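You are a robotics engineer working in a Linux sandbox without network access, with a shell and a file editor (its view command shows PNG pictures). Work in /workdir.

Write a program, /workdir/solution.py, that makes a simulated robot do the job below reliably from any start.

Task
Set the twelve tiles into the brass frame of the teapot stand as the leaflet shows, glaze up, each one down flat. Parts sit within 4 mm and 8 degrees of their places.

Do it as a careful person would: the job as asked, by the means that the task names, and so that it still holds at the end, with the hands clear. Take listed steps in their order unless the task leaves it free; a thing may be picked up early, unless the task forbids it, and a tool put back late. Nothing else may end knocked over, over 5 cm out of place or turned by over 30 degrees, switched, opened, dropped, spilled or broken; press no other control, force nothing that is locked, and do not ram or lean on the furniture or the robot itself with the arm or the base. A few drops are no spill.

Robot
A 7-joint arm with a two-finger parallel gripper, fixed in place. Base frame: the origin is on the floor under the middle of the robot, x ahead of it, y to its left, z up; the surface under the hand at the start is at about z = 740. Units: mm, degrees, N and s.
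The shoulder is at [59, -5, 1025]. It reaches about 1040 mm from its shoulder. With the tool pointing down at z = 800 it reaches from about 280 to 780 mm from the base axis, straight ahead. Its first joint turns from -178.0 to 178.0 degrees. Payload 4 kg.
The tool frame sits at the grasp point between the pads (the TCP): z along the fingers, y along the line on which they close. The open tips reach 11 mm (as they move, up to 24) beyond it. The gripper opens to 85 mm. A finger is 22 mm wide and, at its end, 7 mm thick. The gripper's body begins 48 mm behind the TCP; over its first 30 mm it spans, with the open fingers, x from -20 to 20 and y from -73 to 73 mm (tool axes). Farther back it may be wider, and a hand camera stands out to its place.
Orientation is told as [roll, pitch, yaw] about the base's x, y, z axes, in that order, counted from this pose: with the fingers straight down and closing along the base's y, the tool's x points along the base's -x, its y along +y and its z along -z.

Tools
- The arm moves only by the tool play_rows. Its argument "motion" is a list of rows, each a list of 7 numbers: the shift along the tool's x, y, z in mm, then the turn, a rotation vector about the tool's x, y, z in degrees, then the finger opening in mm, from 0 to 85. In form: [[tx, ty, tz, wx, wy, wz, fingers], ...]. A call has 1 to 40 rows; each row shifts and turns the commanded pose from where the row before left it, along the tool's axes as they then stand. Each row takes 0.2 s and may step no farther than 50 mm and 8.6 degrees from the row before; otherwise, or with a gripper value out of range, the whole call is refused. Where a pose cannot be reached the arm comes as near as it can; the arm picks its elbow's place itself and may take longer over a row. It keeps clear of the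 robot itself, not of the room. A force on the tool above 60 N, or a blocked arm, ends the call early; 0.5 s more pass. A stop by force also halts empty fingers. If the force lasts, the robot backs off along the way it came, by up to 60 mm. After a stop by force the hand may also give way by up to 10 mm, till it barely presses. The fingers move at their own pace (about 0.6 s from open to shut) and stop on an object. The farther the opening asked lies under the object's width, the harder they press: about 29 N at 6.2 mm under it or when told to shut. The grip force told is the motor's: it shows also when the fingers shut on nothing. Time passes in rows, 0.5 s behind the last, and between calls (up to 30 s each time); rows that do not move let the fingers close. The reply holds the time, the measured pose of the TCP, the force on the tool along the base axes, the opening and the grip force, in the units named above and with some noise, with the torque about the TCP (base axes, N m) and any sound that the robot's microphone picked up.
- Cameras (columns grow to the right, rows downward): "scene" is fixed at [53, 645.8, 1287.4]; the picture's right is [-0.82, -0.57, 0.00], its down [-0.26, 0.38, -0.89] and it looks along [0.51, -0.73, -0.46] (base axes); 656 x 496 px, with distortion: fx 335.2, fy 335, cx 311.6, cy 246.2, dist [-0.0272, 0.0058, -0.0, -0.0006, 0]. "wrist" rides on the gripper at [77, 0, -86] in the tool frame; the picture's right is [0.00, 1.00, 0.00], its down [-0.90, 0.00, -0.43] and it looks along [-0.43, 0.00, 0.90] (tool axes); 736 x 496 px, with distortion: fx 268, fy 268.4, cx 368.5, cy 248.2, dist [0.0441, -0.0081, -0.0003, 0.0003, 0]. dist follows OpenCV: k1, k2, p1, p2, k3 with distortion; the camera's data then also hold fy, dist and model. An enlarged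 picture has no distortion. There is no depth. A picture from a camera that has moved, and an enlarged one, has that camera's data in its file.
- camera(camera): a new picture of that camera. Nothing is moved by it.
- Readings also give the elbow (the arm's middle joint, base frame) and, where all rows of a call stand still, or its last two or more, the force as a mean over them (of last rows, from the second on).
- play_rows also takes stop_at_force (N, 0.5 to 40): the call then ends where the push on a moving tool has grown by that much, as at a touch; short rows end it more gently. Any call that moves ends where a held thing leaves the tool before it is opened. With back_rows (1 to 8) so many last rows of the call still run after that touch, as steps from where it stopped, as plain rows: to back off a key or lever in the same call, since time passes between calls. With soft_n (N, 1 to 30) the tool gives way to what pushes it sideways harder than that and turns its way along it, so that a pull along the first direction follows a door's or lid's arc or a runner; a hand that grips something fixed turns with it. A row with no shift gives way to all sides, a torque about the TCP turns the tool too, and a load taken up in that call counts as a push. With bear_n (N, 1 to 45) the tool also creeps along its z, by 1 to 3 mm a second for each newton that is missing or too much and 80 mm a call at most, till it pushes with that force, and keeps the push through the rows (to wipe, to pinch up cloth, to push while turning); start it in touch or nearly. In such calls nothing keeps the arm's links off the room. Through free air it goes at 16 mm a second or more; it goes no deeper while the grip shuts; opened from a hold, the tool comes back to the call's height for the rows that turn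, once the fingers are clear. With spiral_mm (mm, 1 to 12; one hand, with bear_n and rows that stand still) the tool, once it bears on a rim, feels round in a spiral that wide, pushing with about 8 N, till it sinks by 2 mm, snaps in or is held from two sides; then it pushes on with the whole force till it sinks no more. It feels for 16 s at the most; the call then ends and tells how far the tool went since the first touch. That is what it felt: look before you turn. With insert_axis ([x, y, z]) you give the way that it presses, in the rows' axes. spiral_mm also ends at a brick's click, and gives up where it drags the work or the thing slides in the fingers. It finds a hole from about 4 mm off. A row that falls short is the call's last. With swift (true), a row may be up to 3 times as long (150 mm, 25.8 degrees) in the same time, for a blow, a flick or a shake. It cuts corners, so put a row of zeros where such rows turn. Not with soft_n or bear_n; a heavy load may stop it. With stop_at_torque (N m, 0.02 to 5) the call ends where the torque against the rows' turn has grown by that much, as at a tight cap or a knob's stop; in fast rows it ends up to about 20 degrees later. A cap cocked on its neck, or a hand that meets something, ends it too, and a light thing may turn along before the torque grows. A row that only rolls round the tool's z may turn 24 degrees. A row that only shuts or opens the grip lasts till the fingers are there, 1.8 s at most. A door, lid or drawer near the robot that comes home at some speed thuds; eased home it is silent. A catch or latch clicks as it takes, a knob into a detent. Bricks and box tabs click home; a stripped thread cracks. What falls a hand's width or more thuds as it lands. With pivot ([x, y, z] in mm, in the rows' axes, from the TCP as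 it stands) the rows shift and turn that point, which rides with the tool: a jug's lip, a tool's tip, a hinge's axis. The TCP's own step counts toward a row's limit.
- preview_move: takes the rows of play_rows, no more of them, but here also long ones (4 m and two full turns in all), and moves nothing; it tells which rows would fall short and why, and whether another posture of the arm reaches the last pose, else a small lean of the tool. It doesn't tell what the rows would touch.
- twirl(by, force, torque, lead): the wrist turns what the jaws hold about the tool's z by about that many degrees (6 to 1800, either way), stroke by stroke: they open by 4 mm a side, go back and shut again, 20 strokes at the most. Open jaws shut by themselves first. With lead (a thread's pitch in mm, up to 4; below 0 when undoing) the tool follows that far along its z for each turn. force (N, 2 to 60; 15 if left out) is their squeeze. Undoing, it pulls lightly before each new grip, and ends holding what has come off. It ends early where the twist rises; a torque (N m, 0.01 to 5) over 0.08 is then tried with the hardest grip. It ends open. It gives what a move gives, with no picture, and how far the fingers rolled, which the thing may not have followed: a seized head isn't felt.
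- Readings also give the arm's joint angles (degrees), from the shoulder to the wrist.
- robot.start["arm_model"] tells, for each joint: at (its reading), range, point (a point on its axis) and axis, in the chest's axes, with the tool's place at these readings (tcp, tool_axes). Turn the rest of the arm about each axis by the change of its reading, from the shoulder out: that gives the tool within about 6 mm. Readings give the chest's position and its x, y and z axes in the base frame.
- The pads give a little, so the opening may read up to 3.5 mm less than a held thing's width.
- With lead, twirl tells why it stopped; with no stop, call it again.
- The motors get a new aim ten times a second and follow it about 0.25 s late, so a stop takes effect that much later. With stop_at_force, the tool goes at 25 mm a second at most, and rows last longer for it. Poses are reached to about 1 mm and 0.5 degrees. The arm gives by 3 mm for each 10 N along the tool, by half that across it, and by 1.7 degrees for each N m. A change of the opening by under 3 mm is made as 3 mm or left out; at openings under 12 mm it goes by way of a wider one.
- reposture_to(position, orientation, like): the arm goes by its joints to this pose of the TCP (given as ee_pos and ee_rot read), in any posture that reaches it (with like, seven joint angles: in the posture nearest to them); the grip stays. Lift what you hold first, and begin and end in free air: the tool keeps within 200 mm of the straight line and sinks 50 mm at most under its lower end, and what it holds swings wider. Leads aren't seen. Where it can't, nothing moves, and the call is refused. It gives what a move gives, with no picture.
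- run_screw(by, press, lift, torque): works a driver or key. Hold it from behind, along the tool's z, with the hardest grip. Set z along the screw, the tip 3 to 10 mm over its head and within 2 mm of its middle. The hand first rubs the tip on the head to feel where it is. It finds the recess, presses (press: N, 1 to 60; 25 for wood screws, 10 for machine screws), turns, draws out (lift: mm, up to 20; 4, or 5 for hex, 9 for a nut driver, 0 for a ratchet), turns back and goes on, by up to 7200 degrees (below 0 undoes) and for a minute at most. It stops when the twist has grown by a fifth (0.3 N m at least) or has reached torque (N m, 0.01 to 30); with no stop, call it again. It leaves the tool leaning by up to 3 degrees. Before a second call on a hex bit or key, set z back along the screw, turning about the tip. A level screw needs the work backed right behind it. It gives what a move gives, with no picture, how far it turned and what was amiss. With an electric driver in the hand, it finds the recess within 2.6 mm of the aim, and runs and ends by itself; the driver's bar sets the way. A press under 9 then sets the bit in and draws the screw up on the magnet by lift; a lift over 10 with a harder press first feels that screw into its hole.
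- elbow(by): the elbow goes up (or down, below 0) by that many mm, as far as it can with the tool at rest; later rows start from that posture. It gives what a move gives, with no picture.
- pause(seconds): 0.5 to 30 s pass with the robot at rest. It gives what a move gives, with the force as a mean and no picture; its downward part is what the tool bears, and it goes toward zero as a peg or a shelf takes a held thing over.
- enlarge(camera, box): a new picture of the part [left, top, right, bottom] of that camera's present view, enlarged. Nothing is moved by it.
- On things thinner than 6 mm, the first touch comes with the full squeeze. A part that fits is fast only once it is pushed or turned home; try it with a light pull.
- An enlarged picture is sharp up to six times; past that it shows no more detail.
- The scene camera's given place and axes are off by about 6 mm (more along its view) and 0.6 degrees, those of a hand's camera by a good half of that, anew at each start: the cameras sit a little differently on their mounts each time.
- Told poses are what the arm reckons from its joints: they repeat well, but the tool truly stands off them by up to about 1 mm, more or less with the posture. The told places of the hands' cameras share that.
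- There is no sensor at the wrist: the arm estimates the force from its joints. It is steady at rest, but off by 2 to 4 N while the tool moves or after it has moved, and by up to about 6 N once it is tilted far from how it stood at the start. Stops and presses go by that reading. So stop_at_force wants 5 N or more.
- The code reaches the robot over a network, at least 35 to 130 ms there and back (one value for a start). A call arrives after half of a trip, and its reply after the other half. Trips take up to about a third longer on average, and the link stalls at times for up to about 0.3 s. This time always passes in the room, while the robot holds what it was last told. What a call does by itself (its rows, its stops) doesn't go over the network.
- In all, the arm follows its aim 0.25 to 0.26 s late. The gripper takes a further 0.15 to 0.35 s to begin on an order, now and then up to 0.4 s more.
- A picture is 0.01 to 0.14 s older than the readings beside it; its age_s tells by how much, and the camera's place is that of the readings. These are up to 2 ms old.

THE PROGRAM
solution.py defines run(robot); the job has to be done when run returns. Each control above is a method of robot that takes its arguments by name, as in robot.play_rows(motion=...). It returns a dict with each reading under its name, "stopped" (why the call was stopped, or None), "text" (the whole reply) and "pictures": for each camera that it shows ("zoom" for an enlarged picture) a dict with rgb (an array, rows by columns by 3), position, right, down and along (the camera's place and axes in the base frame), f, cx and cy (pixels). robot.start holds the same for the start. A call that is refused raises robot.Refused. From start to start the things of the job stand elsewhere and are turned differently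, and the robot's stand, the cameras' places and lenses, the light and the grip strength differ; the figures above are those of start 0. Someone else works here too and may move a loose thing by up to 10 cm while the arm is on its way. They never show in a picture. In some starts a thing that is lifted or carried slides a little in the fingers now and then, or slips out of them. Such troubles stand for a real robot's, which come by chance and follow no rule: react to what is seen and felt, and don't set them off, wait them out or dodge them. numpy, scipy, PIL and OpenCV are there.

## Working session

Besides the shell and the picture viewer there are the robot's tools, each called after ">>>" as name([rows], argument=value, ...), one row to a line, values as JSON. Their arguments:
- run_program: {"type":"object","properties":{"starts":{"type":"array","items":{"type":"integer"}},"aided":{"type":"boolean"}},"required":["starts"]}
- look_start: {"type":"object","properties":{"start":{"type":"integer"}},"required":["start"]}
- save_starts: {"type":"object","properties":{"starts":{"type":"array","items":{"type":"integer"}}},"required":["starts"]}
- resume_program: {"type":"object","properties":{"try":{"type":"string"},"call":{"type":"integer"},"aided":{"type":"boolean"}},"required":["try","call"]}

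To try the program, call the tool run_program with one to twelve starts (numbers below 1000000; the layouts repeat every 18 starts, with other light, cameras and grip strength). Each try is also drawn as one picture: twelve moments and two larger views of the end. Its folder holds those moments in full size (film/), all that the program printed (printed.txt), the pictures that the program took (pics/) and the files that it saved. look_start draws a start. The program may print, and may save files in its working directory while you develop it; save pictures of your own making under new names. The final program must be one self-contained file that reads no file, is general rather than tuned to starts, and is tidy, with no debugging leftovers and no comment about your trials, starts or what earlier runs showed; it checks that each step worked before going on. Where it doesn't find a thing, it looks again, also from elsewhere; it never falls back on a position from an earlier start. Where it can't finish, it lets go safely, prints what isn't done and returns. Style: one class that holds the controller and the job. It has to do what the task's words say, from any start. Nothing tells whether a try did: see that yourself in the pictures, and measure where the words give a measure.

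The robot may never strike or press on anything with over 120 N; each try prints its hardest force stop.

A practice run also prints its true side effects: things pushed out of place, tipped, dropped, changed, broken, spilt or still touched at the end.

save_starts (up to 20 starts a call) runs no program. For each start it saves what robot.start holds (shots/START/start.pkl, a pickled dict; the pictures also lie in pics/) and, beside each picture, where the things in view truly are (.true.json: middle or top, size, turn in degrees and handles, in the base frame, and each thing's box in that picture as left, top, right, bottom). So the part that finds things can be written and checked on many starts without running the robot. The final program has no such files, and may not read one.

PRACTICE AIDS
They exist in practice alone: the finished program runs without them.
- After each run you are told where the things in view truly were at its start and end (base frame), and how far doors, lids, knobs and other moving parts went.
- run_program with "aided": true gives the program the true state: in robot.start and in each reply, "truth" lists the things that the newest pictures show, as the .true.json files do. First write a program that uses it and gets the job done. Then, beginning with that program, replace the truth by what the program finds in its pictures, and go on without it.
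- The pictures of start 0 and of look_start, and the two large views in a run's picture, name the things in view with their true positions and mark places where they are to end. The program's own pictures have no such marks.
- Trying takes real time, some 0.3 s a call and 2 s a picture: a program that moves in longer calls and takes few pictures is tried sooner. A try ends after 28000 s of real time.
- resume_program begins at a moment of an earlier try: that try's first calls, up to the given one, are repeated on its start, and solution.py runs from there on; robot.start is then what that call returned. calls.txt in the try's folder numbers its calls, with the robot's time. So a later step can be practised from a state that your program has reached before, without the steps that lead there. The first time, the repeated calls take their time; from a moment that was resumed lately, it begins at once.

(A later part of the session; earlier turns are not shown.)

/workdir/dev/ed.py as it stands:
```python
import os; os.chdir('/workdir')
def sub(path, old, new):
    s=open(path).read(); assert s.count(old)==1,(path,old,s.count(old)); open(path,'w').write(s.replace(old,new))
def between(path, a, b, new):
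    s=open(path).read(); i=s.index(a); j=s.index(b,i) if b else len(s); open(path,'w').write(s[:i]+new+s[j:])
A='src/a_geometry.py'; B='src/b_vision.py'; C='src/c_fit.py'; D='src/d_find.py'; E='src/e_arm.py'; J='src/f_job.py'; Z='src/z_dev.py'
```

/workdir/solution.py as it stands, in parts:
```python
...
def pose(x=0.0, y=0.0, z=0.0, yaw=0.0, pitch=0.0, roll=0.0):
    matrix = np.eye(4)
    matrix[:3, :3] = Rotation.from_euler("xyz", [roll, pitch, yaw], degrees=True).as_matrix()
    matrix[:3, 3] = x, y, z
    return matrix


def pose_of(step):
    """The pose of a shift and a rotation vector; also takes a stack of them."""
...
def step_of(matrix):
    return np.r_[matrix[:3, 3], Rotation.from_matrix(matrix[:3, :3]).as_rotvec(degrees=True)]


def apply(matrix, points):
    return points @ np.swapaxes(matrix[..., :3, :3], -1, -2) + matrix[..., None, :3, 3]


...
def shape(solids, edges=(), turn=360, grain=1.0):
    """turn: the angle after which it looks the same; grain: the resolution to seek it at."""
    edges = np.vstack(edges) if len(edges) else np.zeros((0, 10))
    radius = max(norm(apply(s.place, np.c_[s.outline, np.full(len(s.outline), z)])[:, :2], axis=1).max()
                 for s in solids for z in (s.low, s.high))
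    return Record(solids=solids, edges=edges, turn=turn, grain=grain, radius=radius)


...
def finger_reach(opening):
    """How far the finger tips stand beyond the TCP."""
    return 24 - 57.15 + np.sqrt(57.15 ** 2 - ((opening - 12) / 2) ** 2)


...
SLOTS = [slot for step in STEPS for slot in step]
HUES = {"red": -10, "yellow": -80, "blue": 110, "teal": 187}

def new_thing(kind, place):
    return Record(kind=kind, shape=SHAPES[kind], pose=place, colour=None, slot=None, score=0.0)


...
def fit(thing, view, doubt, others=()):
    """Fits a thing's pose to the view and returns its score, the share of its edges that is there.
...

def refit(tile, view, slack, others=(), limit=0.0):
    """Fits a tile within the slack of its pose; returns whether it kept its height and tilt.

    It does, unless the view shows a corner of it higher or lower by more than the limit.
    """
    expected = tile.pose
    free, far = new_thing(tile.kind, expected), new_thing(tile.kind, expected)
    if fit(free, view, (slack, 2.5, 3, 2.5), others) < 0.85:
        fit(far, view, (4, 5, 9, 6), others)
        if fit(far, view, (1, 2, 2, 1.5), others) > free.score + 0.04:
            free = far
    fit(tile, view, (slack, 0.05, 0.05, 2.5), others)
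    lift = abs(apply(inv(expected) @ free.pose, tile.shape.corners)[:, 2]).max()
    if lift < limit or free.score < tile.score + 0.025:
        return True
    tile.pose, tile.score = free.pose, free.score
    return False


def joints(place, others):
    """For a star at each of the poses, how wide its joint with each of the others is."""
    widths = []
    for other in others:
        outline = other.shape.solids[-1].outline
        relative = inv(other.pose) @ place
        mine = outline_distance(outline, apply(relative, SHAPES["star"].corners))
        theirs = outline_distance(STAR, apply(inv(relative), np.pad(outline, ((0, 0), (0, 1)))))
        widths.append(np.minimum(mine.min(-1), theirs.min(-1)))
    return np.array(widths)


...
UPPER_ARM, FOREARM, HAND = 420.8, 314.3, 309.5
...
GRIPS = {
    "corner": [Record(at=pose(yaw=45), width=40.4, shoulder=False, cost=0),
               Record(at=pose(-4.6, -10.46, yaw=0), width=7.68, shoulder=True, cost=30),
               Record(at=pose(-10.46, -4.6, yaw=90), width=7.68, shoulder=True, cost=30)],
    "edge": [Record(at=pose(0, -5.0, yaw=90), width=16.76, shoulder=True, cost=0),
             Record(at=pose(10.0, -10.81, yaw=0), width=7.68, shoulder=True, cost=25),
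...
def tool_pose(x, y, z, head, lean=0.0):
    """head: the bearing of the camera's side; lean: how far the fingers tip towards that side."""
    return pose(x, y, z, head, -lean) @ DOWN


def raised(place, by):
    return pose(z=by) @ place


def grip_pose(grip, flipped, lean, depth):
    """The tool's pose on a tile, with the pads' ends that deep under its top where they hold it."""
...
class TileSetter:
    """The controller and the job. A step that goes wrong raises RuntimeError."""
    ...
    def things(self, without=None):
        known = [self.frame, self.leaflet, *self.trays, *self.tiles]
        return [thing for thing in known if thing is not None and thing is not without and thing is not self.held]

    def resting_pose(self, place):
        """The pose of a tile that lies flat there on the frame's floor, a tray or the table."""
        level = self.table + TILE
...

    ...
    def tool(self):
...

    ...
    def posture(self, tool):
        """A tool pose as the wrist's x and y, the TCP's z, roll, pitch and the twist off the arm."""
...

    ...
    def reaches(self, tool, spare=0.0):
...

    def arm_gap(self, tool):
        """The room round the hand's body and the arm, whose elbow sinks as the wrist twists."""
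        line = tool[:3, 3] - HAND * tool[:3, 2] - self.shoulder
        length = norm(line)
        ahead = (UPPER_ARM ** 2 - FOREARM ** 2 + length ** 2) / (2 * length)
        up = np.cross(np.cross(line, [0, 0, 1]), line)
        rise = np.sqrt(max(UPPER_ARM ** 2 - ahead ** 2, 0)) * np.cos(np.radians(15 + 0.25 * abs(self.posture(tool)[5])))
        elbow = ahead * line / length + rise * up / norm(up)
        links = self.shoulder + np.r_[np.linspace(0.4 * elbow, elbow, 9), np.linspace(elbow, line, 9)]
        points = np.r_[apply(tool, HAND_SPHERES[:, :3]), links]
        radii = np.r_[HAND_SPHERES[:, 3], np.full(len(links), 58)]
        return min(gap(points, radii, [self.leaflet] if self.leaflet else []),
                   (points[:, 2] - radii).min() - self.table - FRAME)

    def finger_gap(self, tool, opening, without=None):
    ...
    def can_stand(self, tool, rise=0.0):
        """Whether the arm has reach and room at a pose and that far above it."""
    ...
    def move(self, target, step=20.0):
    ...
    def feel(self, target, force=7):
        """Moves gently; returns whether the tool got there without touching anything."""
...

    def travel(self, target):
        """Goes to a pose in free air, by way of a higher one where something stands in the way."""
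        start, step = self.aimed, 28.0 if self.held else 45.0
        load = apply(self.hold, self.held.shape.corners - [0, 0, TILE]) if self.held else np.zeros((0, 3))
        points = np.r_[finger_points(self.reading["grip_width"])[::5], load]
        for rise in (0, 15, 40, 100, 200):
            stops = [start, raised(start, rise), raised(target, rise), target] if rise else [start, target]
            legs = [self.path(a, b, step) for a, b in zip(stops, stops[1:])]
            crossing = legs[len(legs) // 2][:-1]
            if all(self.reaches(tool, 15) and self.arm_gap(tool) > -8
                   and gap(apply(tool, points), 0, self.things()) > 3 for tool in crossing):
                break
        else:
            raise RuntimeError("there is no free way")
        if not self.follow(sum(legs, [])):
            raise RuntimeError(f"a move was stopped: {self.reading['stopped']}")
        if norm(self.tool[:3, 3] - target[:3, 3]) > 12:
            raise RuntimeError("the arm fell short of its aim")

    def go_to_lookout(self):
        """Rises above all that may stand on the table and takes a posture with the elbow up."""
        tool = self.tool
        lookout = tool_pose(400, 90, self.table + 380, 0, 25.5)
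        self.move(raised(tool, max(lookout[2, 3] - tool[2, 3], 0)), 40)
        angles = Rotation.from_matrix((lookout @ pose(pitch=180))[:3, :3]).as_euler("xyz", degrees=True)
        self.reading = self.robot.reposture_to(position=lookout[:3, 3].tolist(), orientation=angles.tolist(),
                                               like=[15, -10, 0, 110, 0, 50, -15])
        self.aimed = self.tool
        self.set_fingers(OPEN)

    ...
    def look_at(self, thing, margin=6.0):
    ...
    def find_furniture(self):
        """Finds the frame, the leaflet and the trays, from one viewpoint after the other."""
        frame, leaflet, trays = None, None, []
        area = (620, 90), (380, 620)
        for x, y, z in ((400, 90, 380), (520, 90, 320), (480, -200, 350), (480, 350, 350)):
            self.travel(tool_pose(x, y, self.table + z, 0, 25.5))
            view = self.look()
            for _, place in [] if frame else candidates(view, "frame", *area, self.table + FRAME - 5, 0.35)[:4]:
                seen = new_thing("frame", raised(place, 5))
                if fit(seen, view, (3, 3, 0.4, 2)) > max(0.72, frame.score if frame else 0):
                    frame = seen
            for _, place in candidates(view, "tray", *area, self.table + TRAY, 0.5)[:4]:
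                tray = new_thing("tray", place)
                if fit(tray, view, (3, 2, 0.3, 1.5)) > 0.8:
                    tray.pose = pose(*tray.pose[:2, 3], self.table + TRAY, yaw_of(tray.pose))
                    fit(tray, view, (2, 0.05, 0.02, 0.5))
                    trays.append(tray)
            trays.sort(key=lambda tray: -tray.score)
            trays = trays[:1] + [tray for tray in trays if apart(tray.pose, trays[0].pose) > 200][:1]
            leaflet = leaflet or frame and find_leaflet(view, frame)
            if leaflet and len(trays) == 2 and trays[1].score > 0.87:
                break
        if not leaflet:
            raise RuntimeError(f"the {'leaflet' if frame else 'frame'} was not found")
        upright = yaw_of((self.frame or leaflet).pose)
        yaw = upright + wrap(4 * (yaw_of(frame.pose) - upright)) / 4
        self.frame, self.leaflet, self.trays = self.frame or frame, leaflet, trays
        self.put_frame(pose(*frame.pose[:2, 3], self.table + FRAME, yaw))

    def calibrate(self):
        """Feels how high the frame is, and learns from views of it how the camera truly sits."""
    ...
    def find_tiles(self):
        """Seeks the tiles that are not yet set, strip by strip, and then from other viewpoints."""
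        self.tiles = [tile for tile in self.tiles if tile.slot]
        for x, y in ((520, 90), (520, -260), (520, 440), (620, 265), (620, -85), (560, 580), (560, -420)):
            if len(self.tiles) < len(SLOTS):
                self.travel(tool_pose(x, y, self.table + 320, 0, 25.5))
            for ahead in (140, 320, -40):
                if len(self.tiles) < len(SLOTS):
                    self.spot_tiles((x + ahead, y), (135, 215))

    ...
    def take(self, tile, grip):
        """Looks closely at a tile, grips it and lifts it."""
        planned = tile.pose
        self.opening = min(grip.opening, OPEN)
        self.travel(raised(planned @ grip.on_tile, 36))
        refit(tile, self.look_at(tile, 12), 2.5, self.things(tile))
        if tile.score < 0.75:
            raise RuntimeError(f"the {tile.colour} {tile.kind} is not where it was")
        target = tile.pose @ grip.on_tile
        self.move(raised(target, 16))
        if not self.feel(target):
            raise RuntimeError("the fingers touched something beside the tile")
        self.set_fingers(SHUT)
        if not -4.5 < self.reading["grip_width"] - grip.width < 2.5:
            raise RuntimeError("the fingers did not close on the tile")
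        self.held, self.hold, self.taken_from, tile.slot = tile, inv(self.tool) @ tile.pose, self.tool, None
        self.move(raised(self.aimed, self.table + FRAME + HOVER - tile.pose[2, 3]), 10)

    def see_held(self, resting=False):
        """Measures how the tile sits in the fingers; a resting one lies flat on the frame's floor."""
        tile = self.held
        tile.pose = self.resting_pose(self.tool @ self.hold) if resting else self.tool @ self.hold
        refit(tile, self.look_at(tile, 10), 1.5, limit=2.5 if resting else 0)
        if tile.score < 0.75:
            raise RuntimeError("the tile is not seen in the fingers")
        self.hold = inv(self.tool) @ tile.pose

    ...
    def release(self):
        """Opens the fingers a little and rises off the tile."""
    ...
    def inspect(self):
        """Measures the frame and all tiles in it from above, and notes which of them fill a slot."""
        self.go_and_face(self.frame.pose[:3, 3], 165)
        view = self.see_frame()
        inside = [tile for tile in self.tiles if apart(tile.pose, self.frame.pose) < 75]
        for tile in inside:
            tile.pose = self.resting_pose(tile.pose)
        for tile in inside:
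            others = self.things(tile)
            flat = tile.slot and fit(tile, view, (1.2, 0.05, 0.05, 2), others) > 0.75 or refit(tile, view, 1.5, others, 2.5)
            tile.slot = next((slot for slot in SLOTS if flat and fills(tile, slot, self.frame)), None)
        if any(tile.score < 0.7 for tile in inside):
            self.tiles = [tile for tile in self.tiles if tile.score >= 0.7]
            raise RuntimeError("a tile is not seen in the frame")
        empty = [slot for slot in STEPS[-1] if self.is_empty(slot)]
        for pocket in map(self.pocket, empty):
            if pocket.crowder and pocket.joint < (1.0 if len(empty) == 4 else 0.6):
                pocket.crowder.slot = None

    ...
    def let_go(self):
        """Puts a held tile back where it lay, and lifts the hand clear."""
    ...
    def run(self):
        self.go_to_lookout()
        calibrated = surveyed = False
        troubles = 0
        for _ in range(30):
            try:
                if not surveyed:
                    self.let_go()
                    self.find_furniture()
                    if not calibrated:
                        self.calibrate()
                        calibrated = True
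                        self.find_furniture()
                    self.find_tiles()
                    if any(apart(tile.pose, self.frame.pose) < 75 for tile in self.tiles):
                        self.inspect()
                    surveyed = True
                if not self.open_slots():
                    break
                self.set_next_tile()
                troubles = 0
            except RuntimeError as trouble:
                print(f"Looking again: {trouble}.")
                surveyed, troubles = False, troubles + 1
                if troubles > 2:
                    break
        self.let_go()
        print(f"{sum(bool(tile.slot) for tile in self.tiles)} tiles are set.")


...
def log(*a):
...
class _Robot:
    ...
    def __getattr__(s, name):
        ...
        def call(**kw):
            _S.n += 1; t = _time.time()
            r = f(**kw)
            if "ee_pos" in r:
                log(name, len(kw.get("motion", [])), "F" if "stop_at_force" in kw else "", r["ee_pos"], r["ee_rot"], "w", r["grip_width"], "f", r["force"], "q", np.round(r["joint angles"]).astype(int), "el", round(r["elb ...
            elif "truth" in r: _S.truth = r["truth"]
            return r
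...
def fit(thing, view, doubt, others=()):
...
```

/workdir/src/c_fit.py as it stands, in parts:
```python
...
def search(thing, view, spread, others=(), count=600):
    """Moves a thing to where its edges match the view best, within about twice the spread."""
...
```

```bash
cd /workdir && PYTHONPATH=dev python3 - <<'EOF'
from ed import *
between(D,'def refit(','def joints(','''def refit(tile, view, slack, others=(), trust=1.0):
    """Fits a tile within the slack of its pose; returns whether it kept its height and tilt.

    It does if it scores above the trust with them, or if a free fit finds them much the same.
    """
    expected = tile.pose
    if fit(tile, view, (slack, 0.05, 0.05, 2.5), others) > trust:
        return True
    free, far = new_thing(tile.kind, expected), new_thing(tile.kind, expected)
    if fit(free, view, (slack, 2.5, 3, 2.5), others) < 0.85:
        fit(far, view, (4, 5, 9, 6), others)
        if fit(far, view, (1, 2, 2, 1.5), others) > free.score + 0.04:
            free = far
    lift = abs(apply(inv(expected) @ free.pose, tile.shape.corners)[:, 2]).max()
    if free.score < tile.score or lift < HEIGHT_ERROR[tile.kind] and free.score < tile.score + 0.15:
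        return True
    tile.pose, tile.score = free.pose, free.score
    return False


''')
sub(A,'''HUES = {''','''HEIGHT_ERROR = {"corner": 3.2, "edge": 2.2, "star": 1.5}        # how well one picture tells a height
HUES = {''')
sub(J,'refit(tile, self.look_at(tile, 12), 2.5, self.things(tile))','refit(tile, self.look_at(tile, 12), 2.5, self.things(tile), 0.8)')
sub(J,'1.5, limit=2.5 if resting else 0)','1.5, trust=0.85 if resting else 1)')
sub(J,'''            others = self.things(tile)
            flat = tile.slot and fit(tile, view, (1.2, 0.05, 0.05, 2), others) > 0.75 or refit(tile, view, 1.5, others, 2.5)
''','''            flat = refit(tile, view, 1.5, self.things(tile), 0.75 if tile.slot else 0.92)
''')
between(J,'    def arm_gap','        links = ','''    def arm_gap(self, tool, swing=15):
        """The room round the hand's body and the arm, whose elbow swings out further as the wrist twists."""
        line = tool[:3, 3] - HAND * tool[:3, 2] - self.shoulder
        length = norm(line)
        ahead = (UPPER_ARM ** 2 - FOREARM ** 2 + length ** 2) / (2 * length)
        up = np.cross(np.cross(line, [0, 0, 1]), line)
        swing = np.radians(swing + 0.25 * abs(self.posture(tool)[5]))
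        elbow = ahead * line / length + np.sqrt(max(UPPER_ARM ** 2 - ahead ** 2, 0)) * np.cos(swing) * up / norm(up)
''')
between(J,'    def travel(','        start, step','''    def travel(self, target):
        """Goes to a pose in free air; where room is short for the elbow, raises that on the way."""
        if self.arm_gap(target, 55) < 20 and self.reaches(raised(target, 50), 15):
            self.cross(raised(target, 50))
            self.reading = self.robot.elbow(by=200)
        self.cross(target)

    def cross(self, target):
        """Goes to a pose, by way of a higher one where something stands in the way."""
''')
between(J,'    def go_to_lookout','        angles = ','''    def viewpoint(self, x, y, height):
        return tool_pose(x, y, self.table + height, 0, 25.5)

    def go_to_lookout(self):
        """Rises above all that may stand on the table and takes a posture with the elbow up."""
        if self.leaflet:
            self.travel(self.viewpoint(520, 90, 320))
        lookout = self.viewpoint(400, 90, 380)
        self.move(raised(self.aimed, max(lookout[2, 3] - self.aimed[2, 3], 0)), 40)
''')
sub(J,'''        for x, y, z in ((400, 90, 380), (520, 90, 320), (480, -200, 350), (480, 350, 350)):
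            self.travel(tool_pose(x, y, self.table + z, 0, 25.5))
''','''        self.go_to_lookout()
        for viewpoint in (None, (520, 90, 320), (480, -200, 350), (480, 350, 350)):
            if viewpoint:
                self.travel(self.viewpoint(*viewpoint))
''')
sub(J,'(620, 265), (620, -85), (560, 580), (560, -420)):','(620, 265), (620, -85), (500, 540), (500, -450)):')
sub(J,'self.travel(tool_pose(x, y, self.table + 320, 0, 25.5))','self.travel(self.viewpoint(x, y, 320))')
sub(J,'''        self.go_to_lookout()
        calibrated''','''        calibrated''')
sub(J,'''                    self.let_go()
                    self.find_furniture()''','''                    if troubles:
                        self.let_go()
                    self.find_furniture()''')
sub(Z,'''log(name, len(kw.get("motion", []))''','''log(name, len(kw.get("motion", []))''')
EOF
cat > dev/x_grip.py <<'EOF'

def _exp(self):
    self.find_furniture(); self.calibrate(); self.find_furniture(); self.find_tiles()
    rng = np.random.default_rng(int(self.table * 1000))
    for k in range(34):
        opts = []
        for tile in [t for t in self.tiles if t.kind == "corner"]:
            for gi, flipped, lean, depth in itertools.product(range(3), (0, 1), (0, 12, 25, 40), (5.5, 8.5, 11)):
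                g = GRIPS["corner"][gi]; opts.append((tile, gi, flipped, lean, depth, g))
        want = (rng.random() < 0.6, rng.choice([0, 12, 25, 40]), rng.choice([5.5, 8.5, 11]))
        rng.shuffle(opts); opts.sort(key=lambda o: -(4 * ((o[1] == 0) == want[0]) + 2 * (o[3] == want[1]) + (o[4] == want[2])))
        for tile, gi, flipped, lean, depth, g in opts:
            on = grip_pose(g, flipped, lean, depth); tool = tile.pose @ on
            if self.can_stand(tool, 40) and abs(self.posture(tool)[5]) < 130 and self.finger_gap(tool, g.width + 12, tile) > 1.2: break
        else: return
        err = np.array([rng.normal(0, .4), rng.normal(0, .6), rng.normal(0, .4), rng.choice([0, 0, 3]) * rng.choice([-1, 1]), 0, rng.normal(0, .7)])
        tag = f"EXP g{gi} f{flipped} lean {lean} depth {depth} err {err}"
        try:
            tip = pose(z=finger_reach(g.width))
            self.take(tile, Record(on_tile=on @ tip @ pose_of(err) @ inv(tip), width=g.width, opening=g.width + 12, cost=0))
            h0 = self.hold; T = self.aimed
            self.move(pose(x=-40) @ T, 28); self.move(T, 28)
            try: self.see_held()
            except RuntimeError: pass
            log(tag, "OK w", self.reading["grip_width"], "moved", step_of(inv(h0) @ self.hold), round(tile.score, 2))
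            self.move(raised(self.taken_from, 6)); self.feel(raised(self.taken_from, -2)); self.release(); tile.pose = self.resting_pose(tile.pose)
        except RuntimeError as e:
            log(tag, "FAIL", e); self.let_go(); self.find_furniture(); self.find_tiles()
TileSetter.run = _exp
EOF
cat src/[a-z]_*.py dev/x_grip.py > solution.py; python3 -m py_compile solution.py
```

```text
(no output)
```

>>> run_program(starts=[0,18,8,17], aided=true)

```text
start 0: the program ran to its end; ended at 882 s after 570 calls; force stops 0; side effects: none; picture: runs/013_start0/film.png
truly, at the start (base frame, mm): brass tile frame middle [583.0, -26.0, 752.0], turned -91.0 degrees; black corner tile middle [506.0, 265.0, 751.0], turned -73.0 degrees; teal edge tile middle [589.0, 293.0, 751.0], turned -101.0 degrees; blue star tile middle [668.0, 296.0, 751.0], turned -97.0 degrees; black corner tile middle [535.0, -206.0, 751.0], turned -97.0 degrees; teal edge tile middle [601.0, -210.0, 751.0], turned -107.0 degrees; white star tile middle [680.0, -213.0, 751.0], turned -104.0 degrees; black corner tile middle [526.0, 188.0, 751.0], turned -82.0 degrees; teal edge tile middle [590.0, 192.0, 751.0], turned -81.0 degrees; yellow star tile middle [669.0, 190.0, 751.0], turned -78.0 degrees; black corner tile middle [544.0, -301.0, 751.0], turned 41.0 degrees; teal edge tile middle [594.0, -313.0, 751.0], turned -93.0 degrees; red star tile middle [672.0, -319.0, 751.0], turned -102.0 degrees; brown tile tray middle [610.0, -261.0, 745.0], turned -94.0 degrees
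truly, at the end (base frame, mm): brass tile frame middle [583.0, -26.0, 752.0], turned -91.0 degrees; black corner tile middle [506.0, 265.0, 751.0], turned -73.0 degrees; teal edge tile middle [589.0, 293.0, 751.0], turned -101.0 degrees; blue star tile middle [668.0, 296.0, 751.0], turned -97.0 degrees; black corner tile middle [540.0, -204.0, 751.0], turned -92.0 degrees; teal edge tile middle [601.0, -211.0, 751.0], turned -107.0 degrees; white star tile middle [680.0, -213.0, 751.0], turned -104.0 degrees; black corner tile middle [529.0, 196.0, 751.0], turned -83.0 degrees; teal edge tile middle [590.0, 192.0, 751.0], turned -81.0 degrees; yellow star tile middle [669.0, 190.0, 751.0], turned -78.0 degrees; black corner tile middle [544.0, -334.0, 758.0], turned 117.0 degrees; teal edge tile middle [649.0, -251.0, 751.0], turned -88.0 degrees; red star tile middle [672.0, -319.0, 751.0], turned -102.0 degrees; brown tile tray middle [610.0, -261.0, 745.0], turned -94.0 degrees; tile leaflet middle [872.0, -15.0, 873.0], turned -87.0 degrees
calls 570 robot 882s real 995s

start 18: the program ran to its end; ended at 36 s after 17 calls; force stops 0; side effects: none; picture: runs/013_start18/film.png
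truly, at the start (base frame, mm): brass tile frame middle [583.0, -26.0, 752.0], turned -91.0 degrees; black corner tile middle [506.0, 265.0, 751.0], turned -73.0 degrees; teal edge tile middle [589.0, 293.0, 751.0], turned -101.0 degrees; blue star tile middle [668.0, 296.0, 751.0], turned -97.0 degrees; black corner tile middle [535.0, -206.0, 751.0], turned -97.0 degrees; teal edge tile middle [601.0, -210.0, 751.0], turned -107.0 degrees; white star tile middle [680.0, -213.0, 751.0], turned -104.0 degrees; black corner tile middle [526.0, 188.0, 751.0], turned -82.0 degrees; teal edge tile middle [590.0, 192.0, 751.0], turned -81.0 degrees; yellow star tile middle [669.0, 190.0, 751.0], turned -78.0 degrees; black corner tile middle [544.0, -301.0, 751.0], turned 41.0 degrees; teal edge tile middle [594.0, -313.0, 751.0], turned -93.0 degrees; red star tile middle [672.0, -319.0, 751.0], turned -102.0 degrees; grey tile tray middle [602.0, 243.0, 745.0], turned -89.0 degrees
truly, at the end (base frame, mm): brass tile frame middle [654.0, -22.0, 752.0], turned -91.0 degrees; black corner tile middle [506.0, 265.0, 751.0], turned -73.0 degrees; teal edge tile middle [589.0, 293.0, 751.0], turned -101.0 degrees; blue star tile middle [668.0, 296.0, 751.0], turned -97.0 degrees; black corner tile middle [535.0, -206.0, 751.0], turned -97.0 degrees; teal edge tile middle [601.0, -210.0, 751.0], turned -107.0 degrees; white star tile middle [680.0, -213.0, 751.0], turned -104.0 degrees; black corner tile middle [526.0, 188.0, 751.0], turned -82.0 degrees; teal edge tile middle [590.0, 192.0, 751.0], turned -81.0 degrees; yellow star tile middle [669.0, 190.0, 751.0], turned -78.0 degrees; black corner tile middle [544.0, -301.0, 751.0], turned 41.0 degrees; teal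 edge tile middle [594.0, -313.0, 751.0], turned -93.0 degrees; red star tile middle [672.0, -319.0, 751.0], turned -102.0 degrees; grey tile tray middle [602.0, 243.0, 745.0], turned -89.0 degrees; brown tile tray middle [610.0, -261.0, 745.0], turned -94.0 degrees; tile leaflet middle [872.0, -15.0, 873.0], turned -87.0 degrees
Traceback (most recent call last):
  File "solution.py", line 1220, in run
    try: me.run()
         ~~~~~~^^
  File "solution.py", line 1226, in _exp
    self.find_furniture(); self.calibrate(); self.find_furniture(); self.find_tiles()
                           ~~~~~~~~~~~~~~^^
  File "solution.py", line 1196, in g
    try: r = f(self, *a, **k)
             ~^^^^^^^^^^^^^^^
  File "solution.py", line 850, in calibrate
    sight(twist, 0, 0)
    ~~~~~^^^^^^^^^^^^^
  File "solution.py", line 833, in sight
    raise RuntimeError("the frame is not where it was")
RuntimeError: the frame is not where it was

calls 17 robot 36s real 41s

start 8: the program ran to its end; ended at 43 s after 21 calls; force stops 0; side effects: none; picture: runs/013_start8/film.png
truly, at the start (base frame, mm): brass tile frame middle [619.0, -21.0, 752.0], turned -87.0 degrees; black corner tile middle [519.0, 341.0, 751.0], turned -85.0 degrees; teal edge tile middle [594.0, 299.0, 751.0], turned -99.0 degrees; blue star tile middle [673.0, 306.0, 751.0], turned -95.0 degrees; black corner tile middle [520.0, -206.0, 751.0], turned -93.0 degrees; teal edge tile middle [587.0, -205.0, 751.0], turned -102.0 degrees; white star tile middle [666.0, -202.0, 751.0], turned -100.0 degrees; black corner tile middle [534.0, 193.0, 751.0], turned -80.0 degrees; teal edge tile middle [598.0, 199.0, 751.0], turned -79.0 degrees; yellow star tile middle [677.0, 200.0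, 751.0], turned -76.0 degrees; black corner tile middle [448.0, -356.0, 747.0], turned 96.0 degrees; teal edge tile middle [587.0, -308.0, 751.0], turned -89.0 degrees; red star tile middle [666.0, -308.0, 751.0], turned -98.0 degrees; grey tile tray middle [609.0, 250.0, 745.0], turned -88.0 degrees
truly, at the end (base frame, mm): brass tile frame middle [619.0, -21.0, 752.0], turned -87.0 degrees; black corner tile middle [519.0, 341.0, 751.0], turned -85.0 degrees; teal edge tile middle [594.0, 299.0, 751.0], turned -99.0 degrees; blue star tile middle [673.0, 306.0, 751.0], turned -95.0 degrees; black corner tile middle [520.0, -206.0, 751.0], turned -93.0 degrees; teal edge tile middle [587.0, -205.0, 751.0], turned -102.0 degrees; white star tile middle [666.0, -202.0, 751.0], turned -100.0 degrees; black corner tile middle [534.0, 193.0, 751.0], turned -80.0 degrees; teal edge tile middle [598.0, 199.0, 751.0], turned -79.0 degrees; yellow star tile middle [677.0, 200.0, 751.0], turned -76.0 degrees; black corner tile middle [448.0, -356.0, 747.0], turned 96.0 degrees; teal edge tile middle [587.0, -308.0, 751.0], turned -89.0 degrees; red star tile middle [666.0, -308.0, 751.0], turned -98.0 degrees; tile leaflet middle [871.0, -4.0, 873.0], turned -86.0 degrees; grey tile tray middle [609.0, 250.0, 745.0], turned -88.0 degrees; brown tile tray middle [600.0, -255.0, 745.0], turned -90.0 degrees
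Traceback (most recent call last):
  File "solution.py", line 1220, in run
    try: me.run()
         ~~~~~~^^
  File "solution.py", line 1226, in _exp
    self.find_furniture(); self.calibrate(); self.find_furniture(); self.find_tiles()
                           ~~~~~~~~~~~~~~^^
  File "solution.py", line 1196, in g
    try: r = f(self, *a, **k)
             ~^^^^^^^^^^^^^^^
  File "solution.py", line 850, in calibrate
    sight(twist, 0, 0)
    ~~~~~^^^^^^^^^^^^^
  File "solution.py", line 833, in sight
    raise RuntimeError("the frame is not where it was")
RuntimeError: the frame is not where it was

calls 21 robot 43s real 51s

start 17: the program ran to its end; ended at 918 s after 586 calls; force stops 0; side effects: none; picture: runs/013_start17/film.png
truly, at the start (base frame, mm): brass tile frame middle [645.0, 9.0, 752.0], turned -84.0 degrees; black corner tile middle [532.0, 356.0, 751.0], turned 72.0 degrees; teal edge tile middle [597.0, 307.0, 751.0], turned -103.0 degrees; blue star tile middle [676.0, 308.0, 751.0], turned -99.0 degrees; black corner tile middle [531.0, -203.0, 751.0], turned -90.0 degrees; teal edge tile middle [597.0, -199.0, 751.0], turned -100.0 degrees; white star tile middle [676.0, -193.0, 751.0], turned -97.0 degrees; black corner tile middle [530.0, 205.0, 751.0], turned -84.0 degrees; teal edge tile middle [594.0, 207.0, 751.0], turned -83.0 degrees; yellow star tile middle [673.0, 202.0, 751.0], turned -80.0 degrees; black corner tile middle [436.0, -393.0, 747.0], turned 121.0 degrees; teal edge tile middle [602.0, -302.0, 751.0], turned -86.0 degrees; red star tile middle [681.0, -299.0, 751.0], turned -95.0 degrees; brown tile tray middle [612.0, -248.0, 745.0], turned -88.0 degrees; tile leaflet middle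 [870.0, -2.0, 873.0], turned -87.0 degrees; grey tile tray middle [608.0, 257.0, 745.0], turned -91.0 degrees
truly, at the end (base frame, mm): brass tile frame middle [645.0, 9.0, 752.0], turned -84.0 degrees; black corner tile middle [539.0, 357.0, 751.0], turned 65.0 degrees; teal edge tile middle [595.0, 307.0, 751.0], turned -102.0 degrees; blue star tile middle [674.0, 308.0, 751.0], turned -99.0 degrees; black corner tile middle [538.0, -201.0, 751.0], turned -85.0 degrees; teal edge tile middle [597.0, -199.0, 751.0], turned -100.0 degrees; white star tile middle [676.0, -193.0, 751.0], turned -97.0 degrees; black corner tile middle [535.0, 211.0, 751.0], turned -77.0 degrees; teal edge tile middle [594.0, 206.0, 751.0], turned -83.0 degrees; yellow star tile middle [672.0, 202.0, 751.0], turned -79.0 degrees; black corner tile middle [437.0, -394.0, 747.0], turned 122.0 degrees; teal edge tile middle [602.0, -302.0, 751.0], turned -86.0 degrees; red star tile middle [681.0, -299.0, 751.0], turned -95.0 degrees; grey tile tray middle [607.0, 256.0, 745.0], turned -91.0 degrees
calls 586 robot 918s real 1051s
```

```bash
cd /workdir && cat runs/013*/log.txt | grep EXP | python3 -c "
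import sys,re,collections,numpy as np
D=collections.defaultdict(list)
for l in sys.stdin:
    m=re.search(r'g(\d) f(\d) lean (\d+) depth (\S+) err \[(.*?)\] (OK|FAIL)(.*)',l)
    k=('tip' if m[1]=='0' else 'pinch',int(m[3]),float(m[4]))
    if m[6]=='FAIL': print(l.strip()[:150]); D[k].append('X')
    else:
        s=np.array(re.search(r'\[(.*?)\]',m[7])[1].split(),float); D[k].append('.' if np.abs(s[2:5]).max()<.3 else 't%.0f'%np.hypot(*s[3:5]))
for k in sorted(D): print(k,' '.join(D[k]))
"
```

```text
[143 228s] EXP g0 f1 lean 0 depth 8.5 err [ 0.01 -0. -0.07 0. 0. 0.62] FAIL the arm fell short of its aim
[264 412s] EXP g0 f1 lean 40 depth 5.5 err [-0.13 0.54 -0.14 3. 0. 0.26] FAIL the arm fell short of its aim
[347 556s] EXP g0 f1 lean 40 depth 5.5 err [ 1.07 0.06 -0.67 0. 0. 1.27] FAIL the fingers did not close on the tile
[387 584s] EXP g1 f0 lean 12 depth 11 err [ 0.34 -0.93 -0.13 -3. 0. 1.07] FAIL the arm fell short of its aim
[494 762s] EXP g0 f1 lean 0 depth 11 err [-0.14 -0.91 -0.34 0. 0. -0.57] FAIL the arm fell short of its aim
('pinch', 0, 5.5) . .
('pinch', 0, 8.5) .
('pinch', 12, 5.5) . .
('pinch', 12, 8.5) . .
('pinch', 12, 11.0) . X
('pinch', 25, 5.5) . .
('pinch', 25, 8.5) t3 .
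('pinch', 25, 11.0) . . .
('pinch', 40, 5.5) . .
('pinch', 40, 8.5) . .
('pinch', 40, 11.0) . . . . . .
('tip', 0, 5.5) . .
('tip', 0, 8.5) X .
('tip', 0, 11.0) . . . X
('tip', 12, 5.5) . . .
('tip', 12, 8.5) . . . .
('tip', 12, 11.0) . . .
('tip', 25, 5.5) . . .
('tip', 25, 8.5) t9 . . . . . .
('tip', 40, 5.5) . . . . . X X . . . . . . .
```

```bash
cd /workdir && ls && cat dev/build.sh && wc -l src/*.py && ls runs
```

```text
__pycache__
dev
my
pics
runs
shots
solution.py
src
start0
survey.py
#!/bin/sh
cd /workdir
if [ "$1" = final ]; then cat src/[a-y]_*.py > solution.py; else cat src/[a-z]_*.py > solution.py; fi
python3 -m py_compile solution.py && wc -l solution.py
  242 src/a_geometry.py
   77 src/b_vision.py
  105 src/c_fit.py
   73 src/d_find.py
   74 src/e_arm.py
  578 src/f_job.py
   74 src/z_dev.py
 1223 total
002_start1
003_start0
004_start0
005_start15
006_start0
006_start1
006_start10
006_start11
006_start2
006_start3
006_start4
006_start5
006_start6
006_start7
006_start8
006_start9
007_start12
007_start13
007_start14
007_start15
007_start16
007_start17
008_start0
009_start0
010_start0
011_start1
011_start2
011_start3
011_start4
012_start1
012_start10
012_start11
012_start5
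012_start6
012_start7
012_start8
012_start9
013_start0
013_start17
013_start18
013_start8
```

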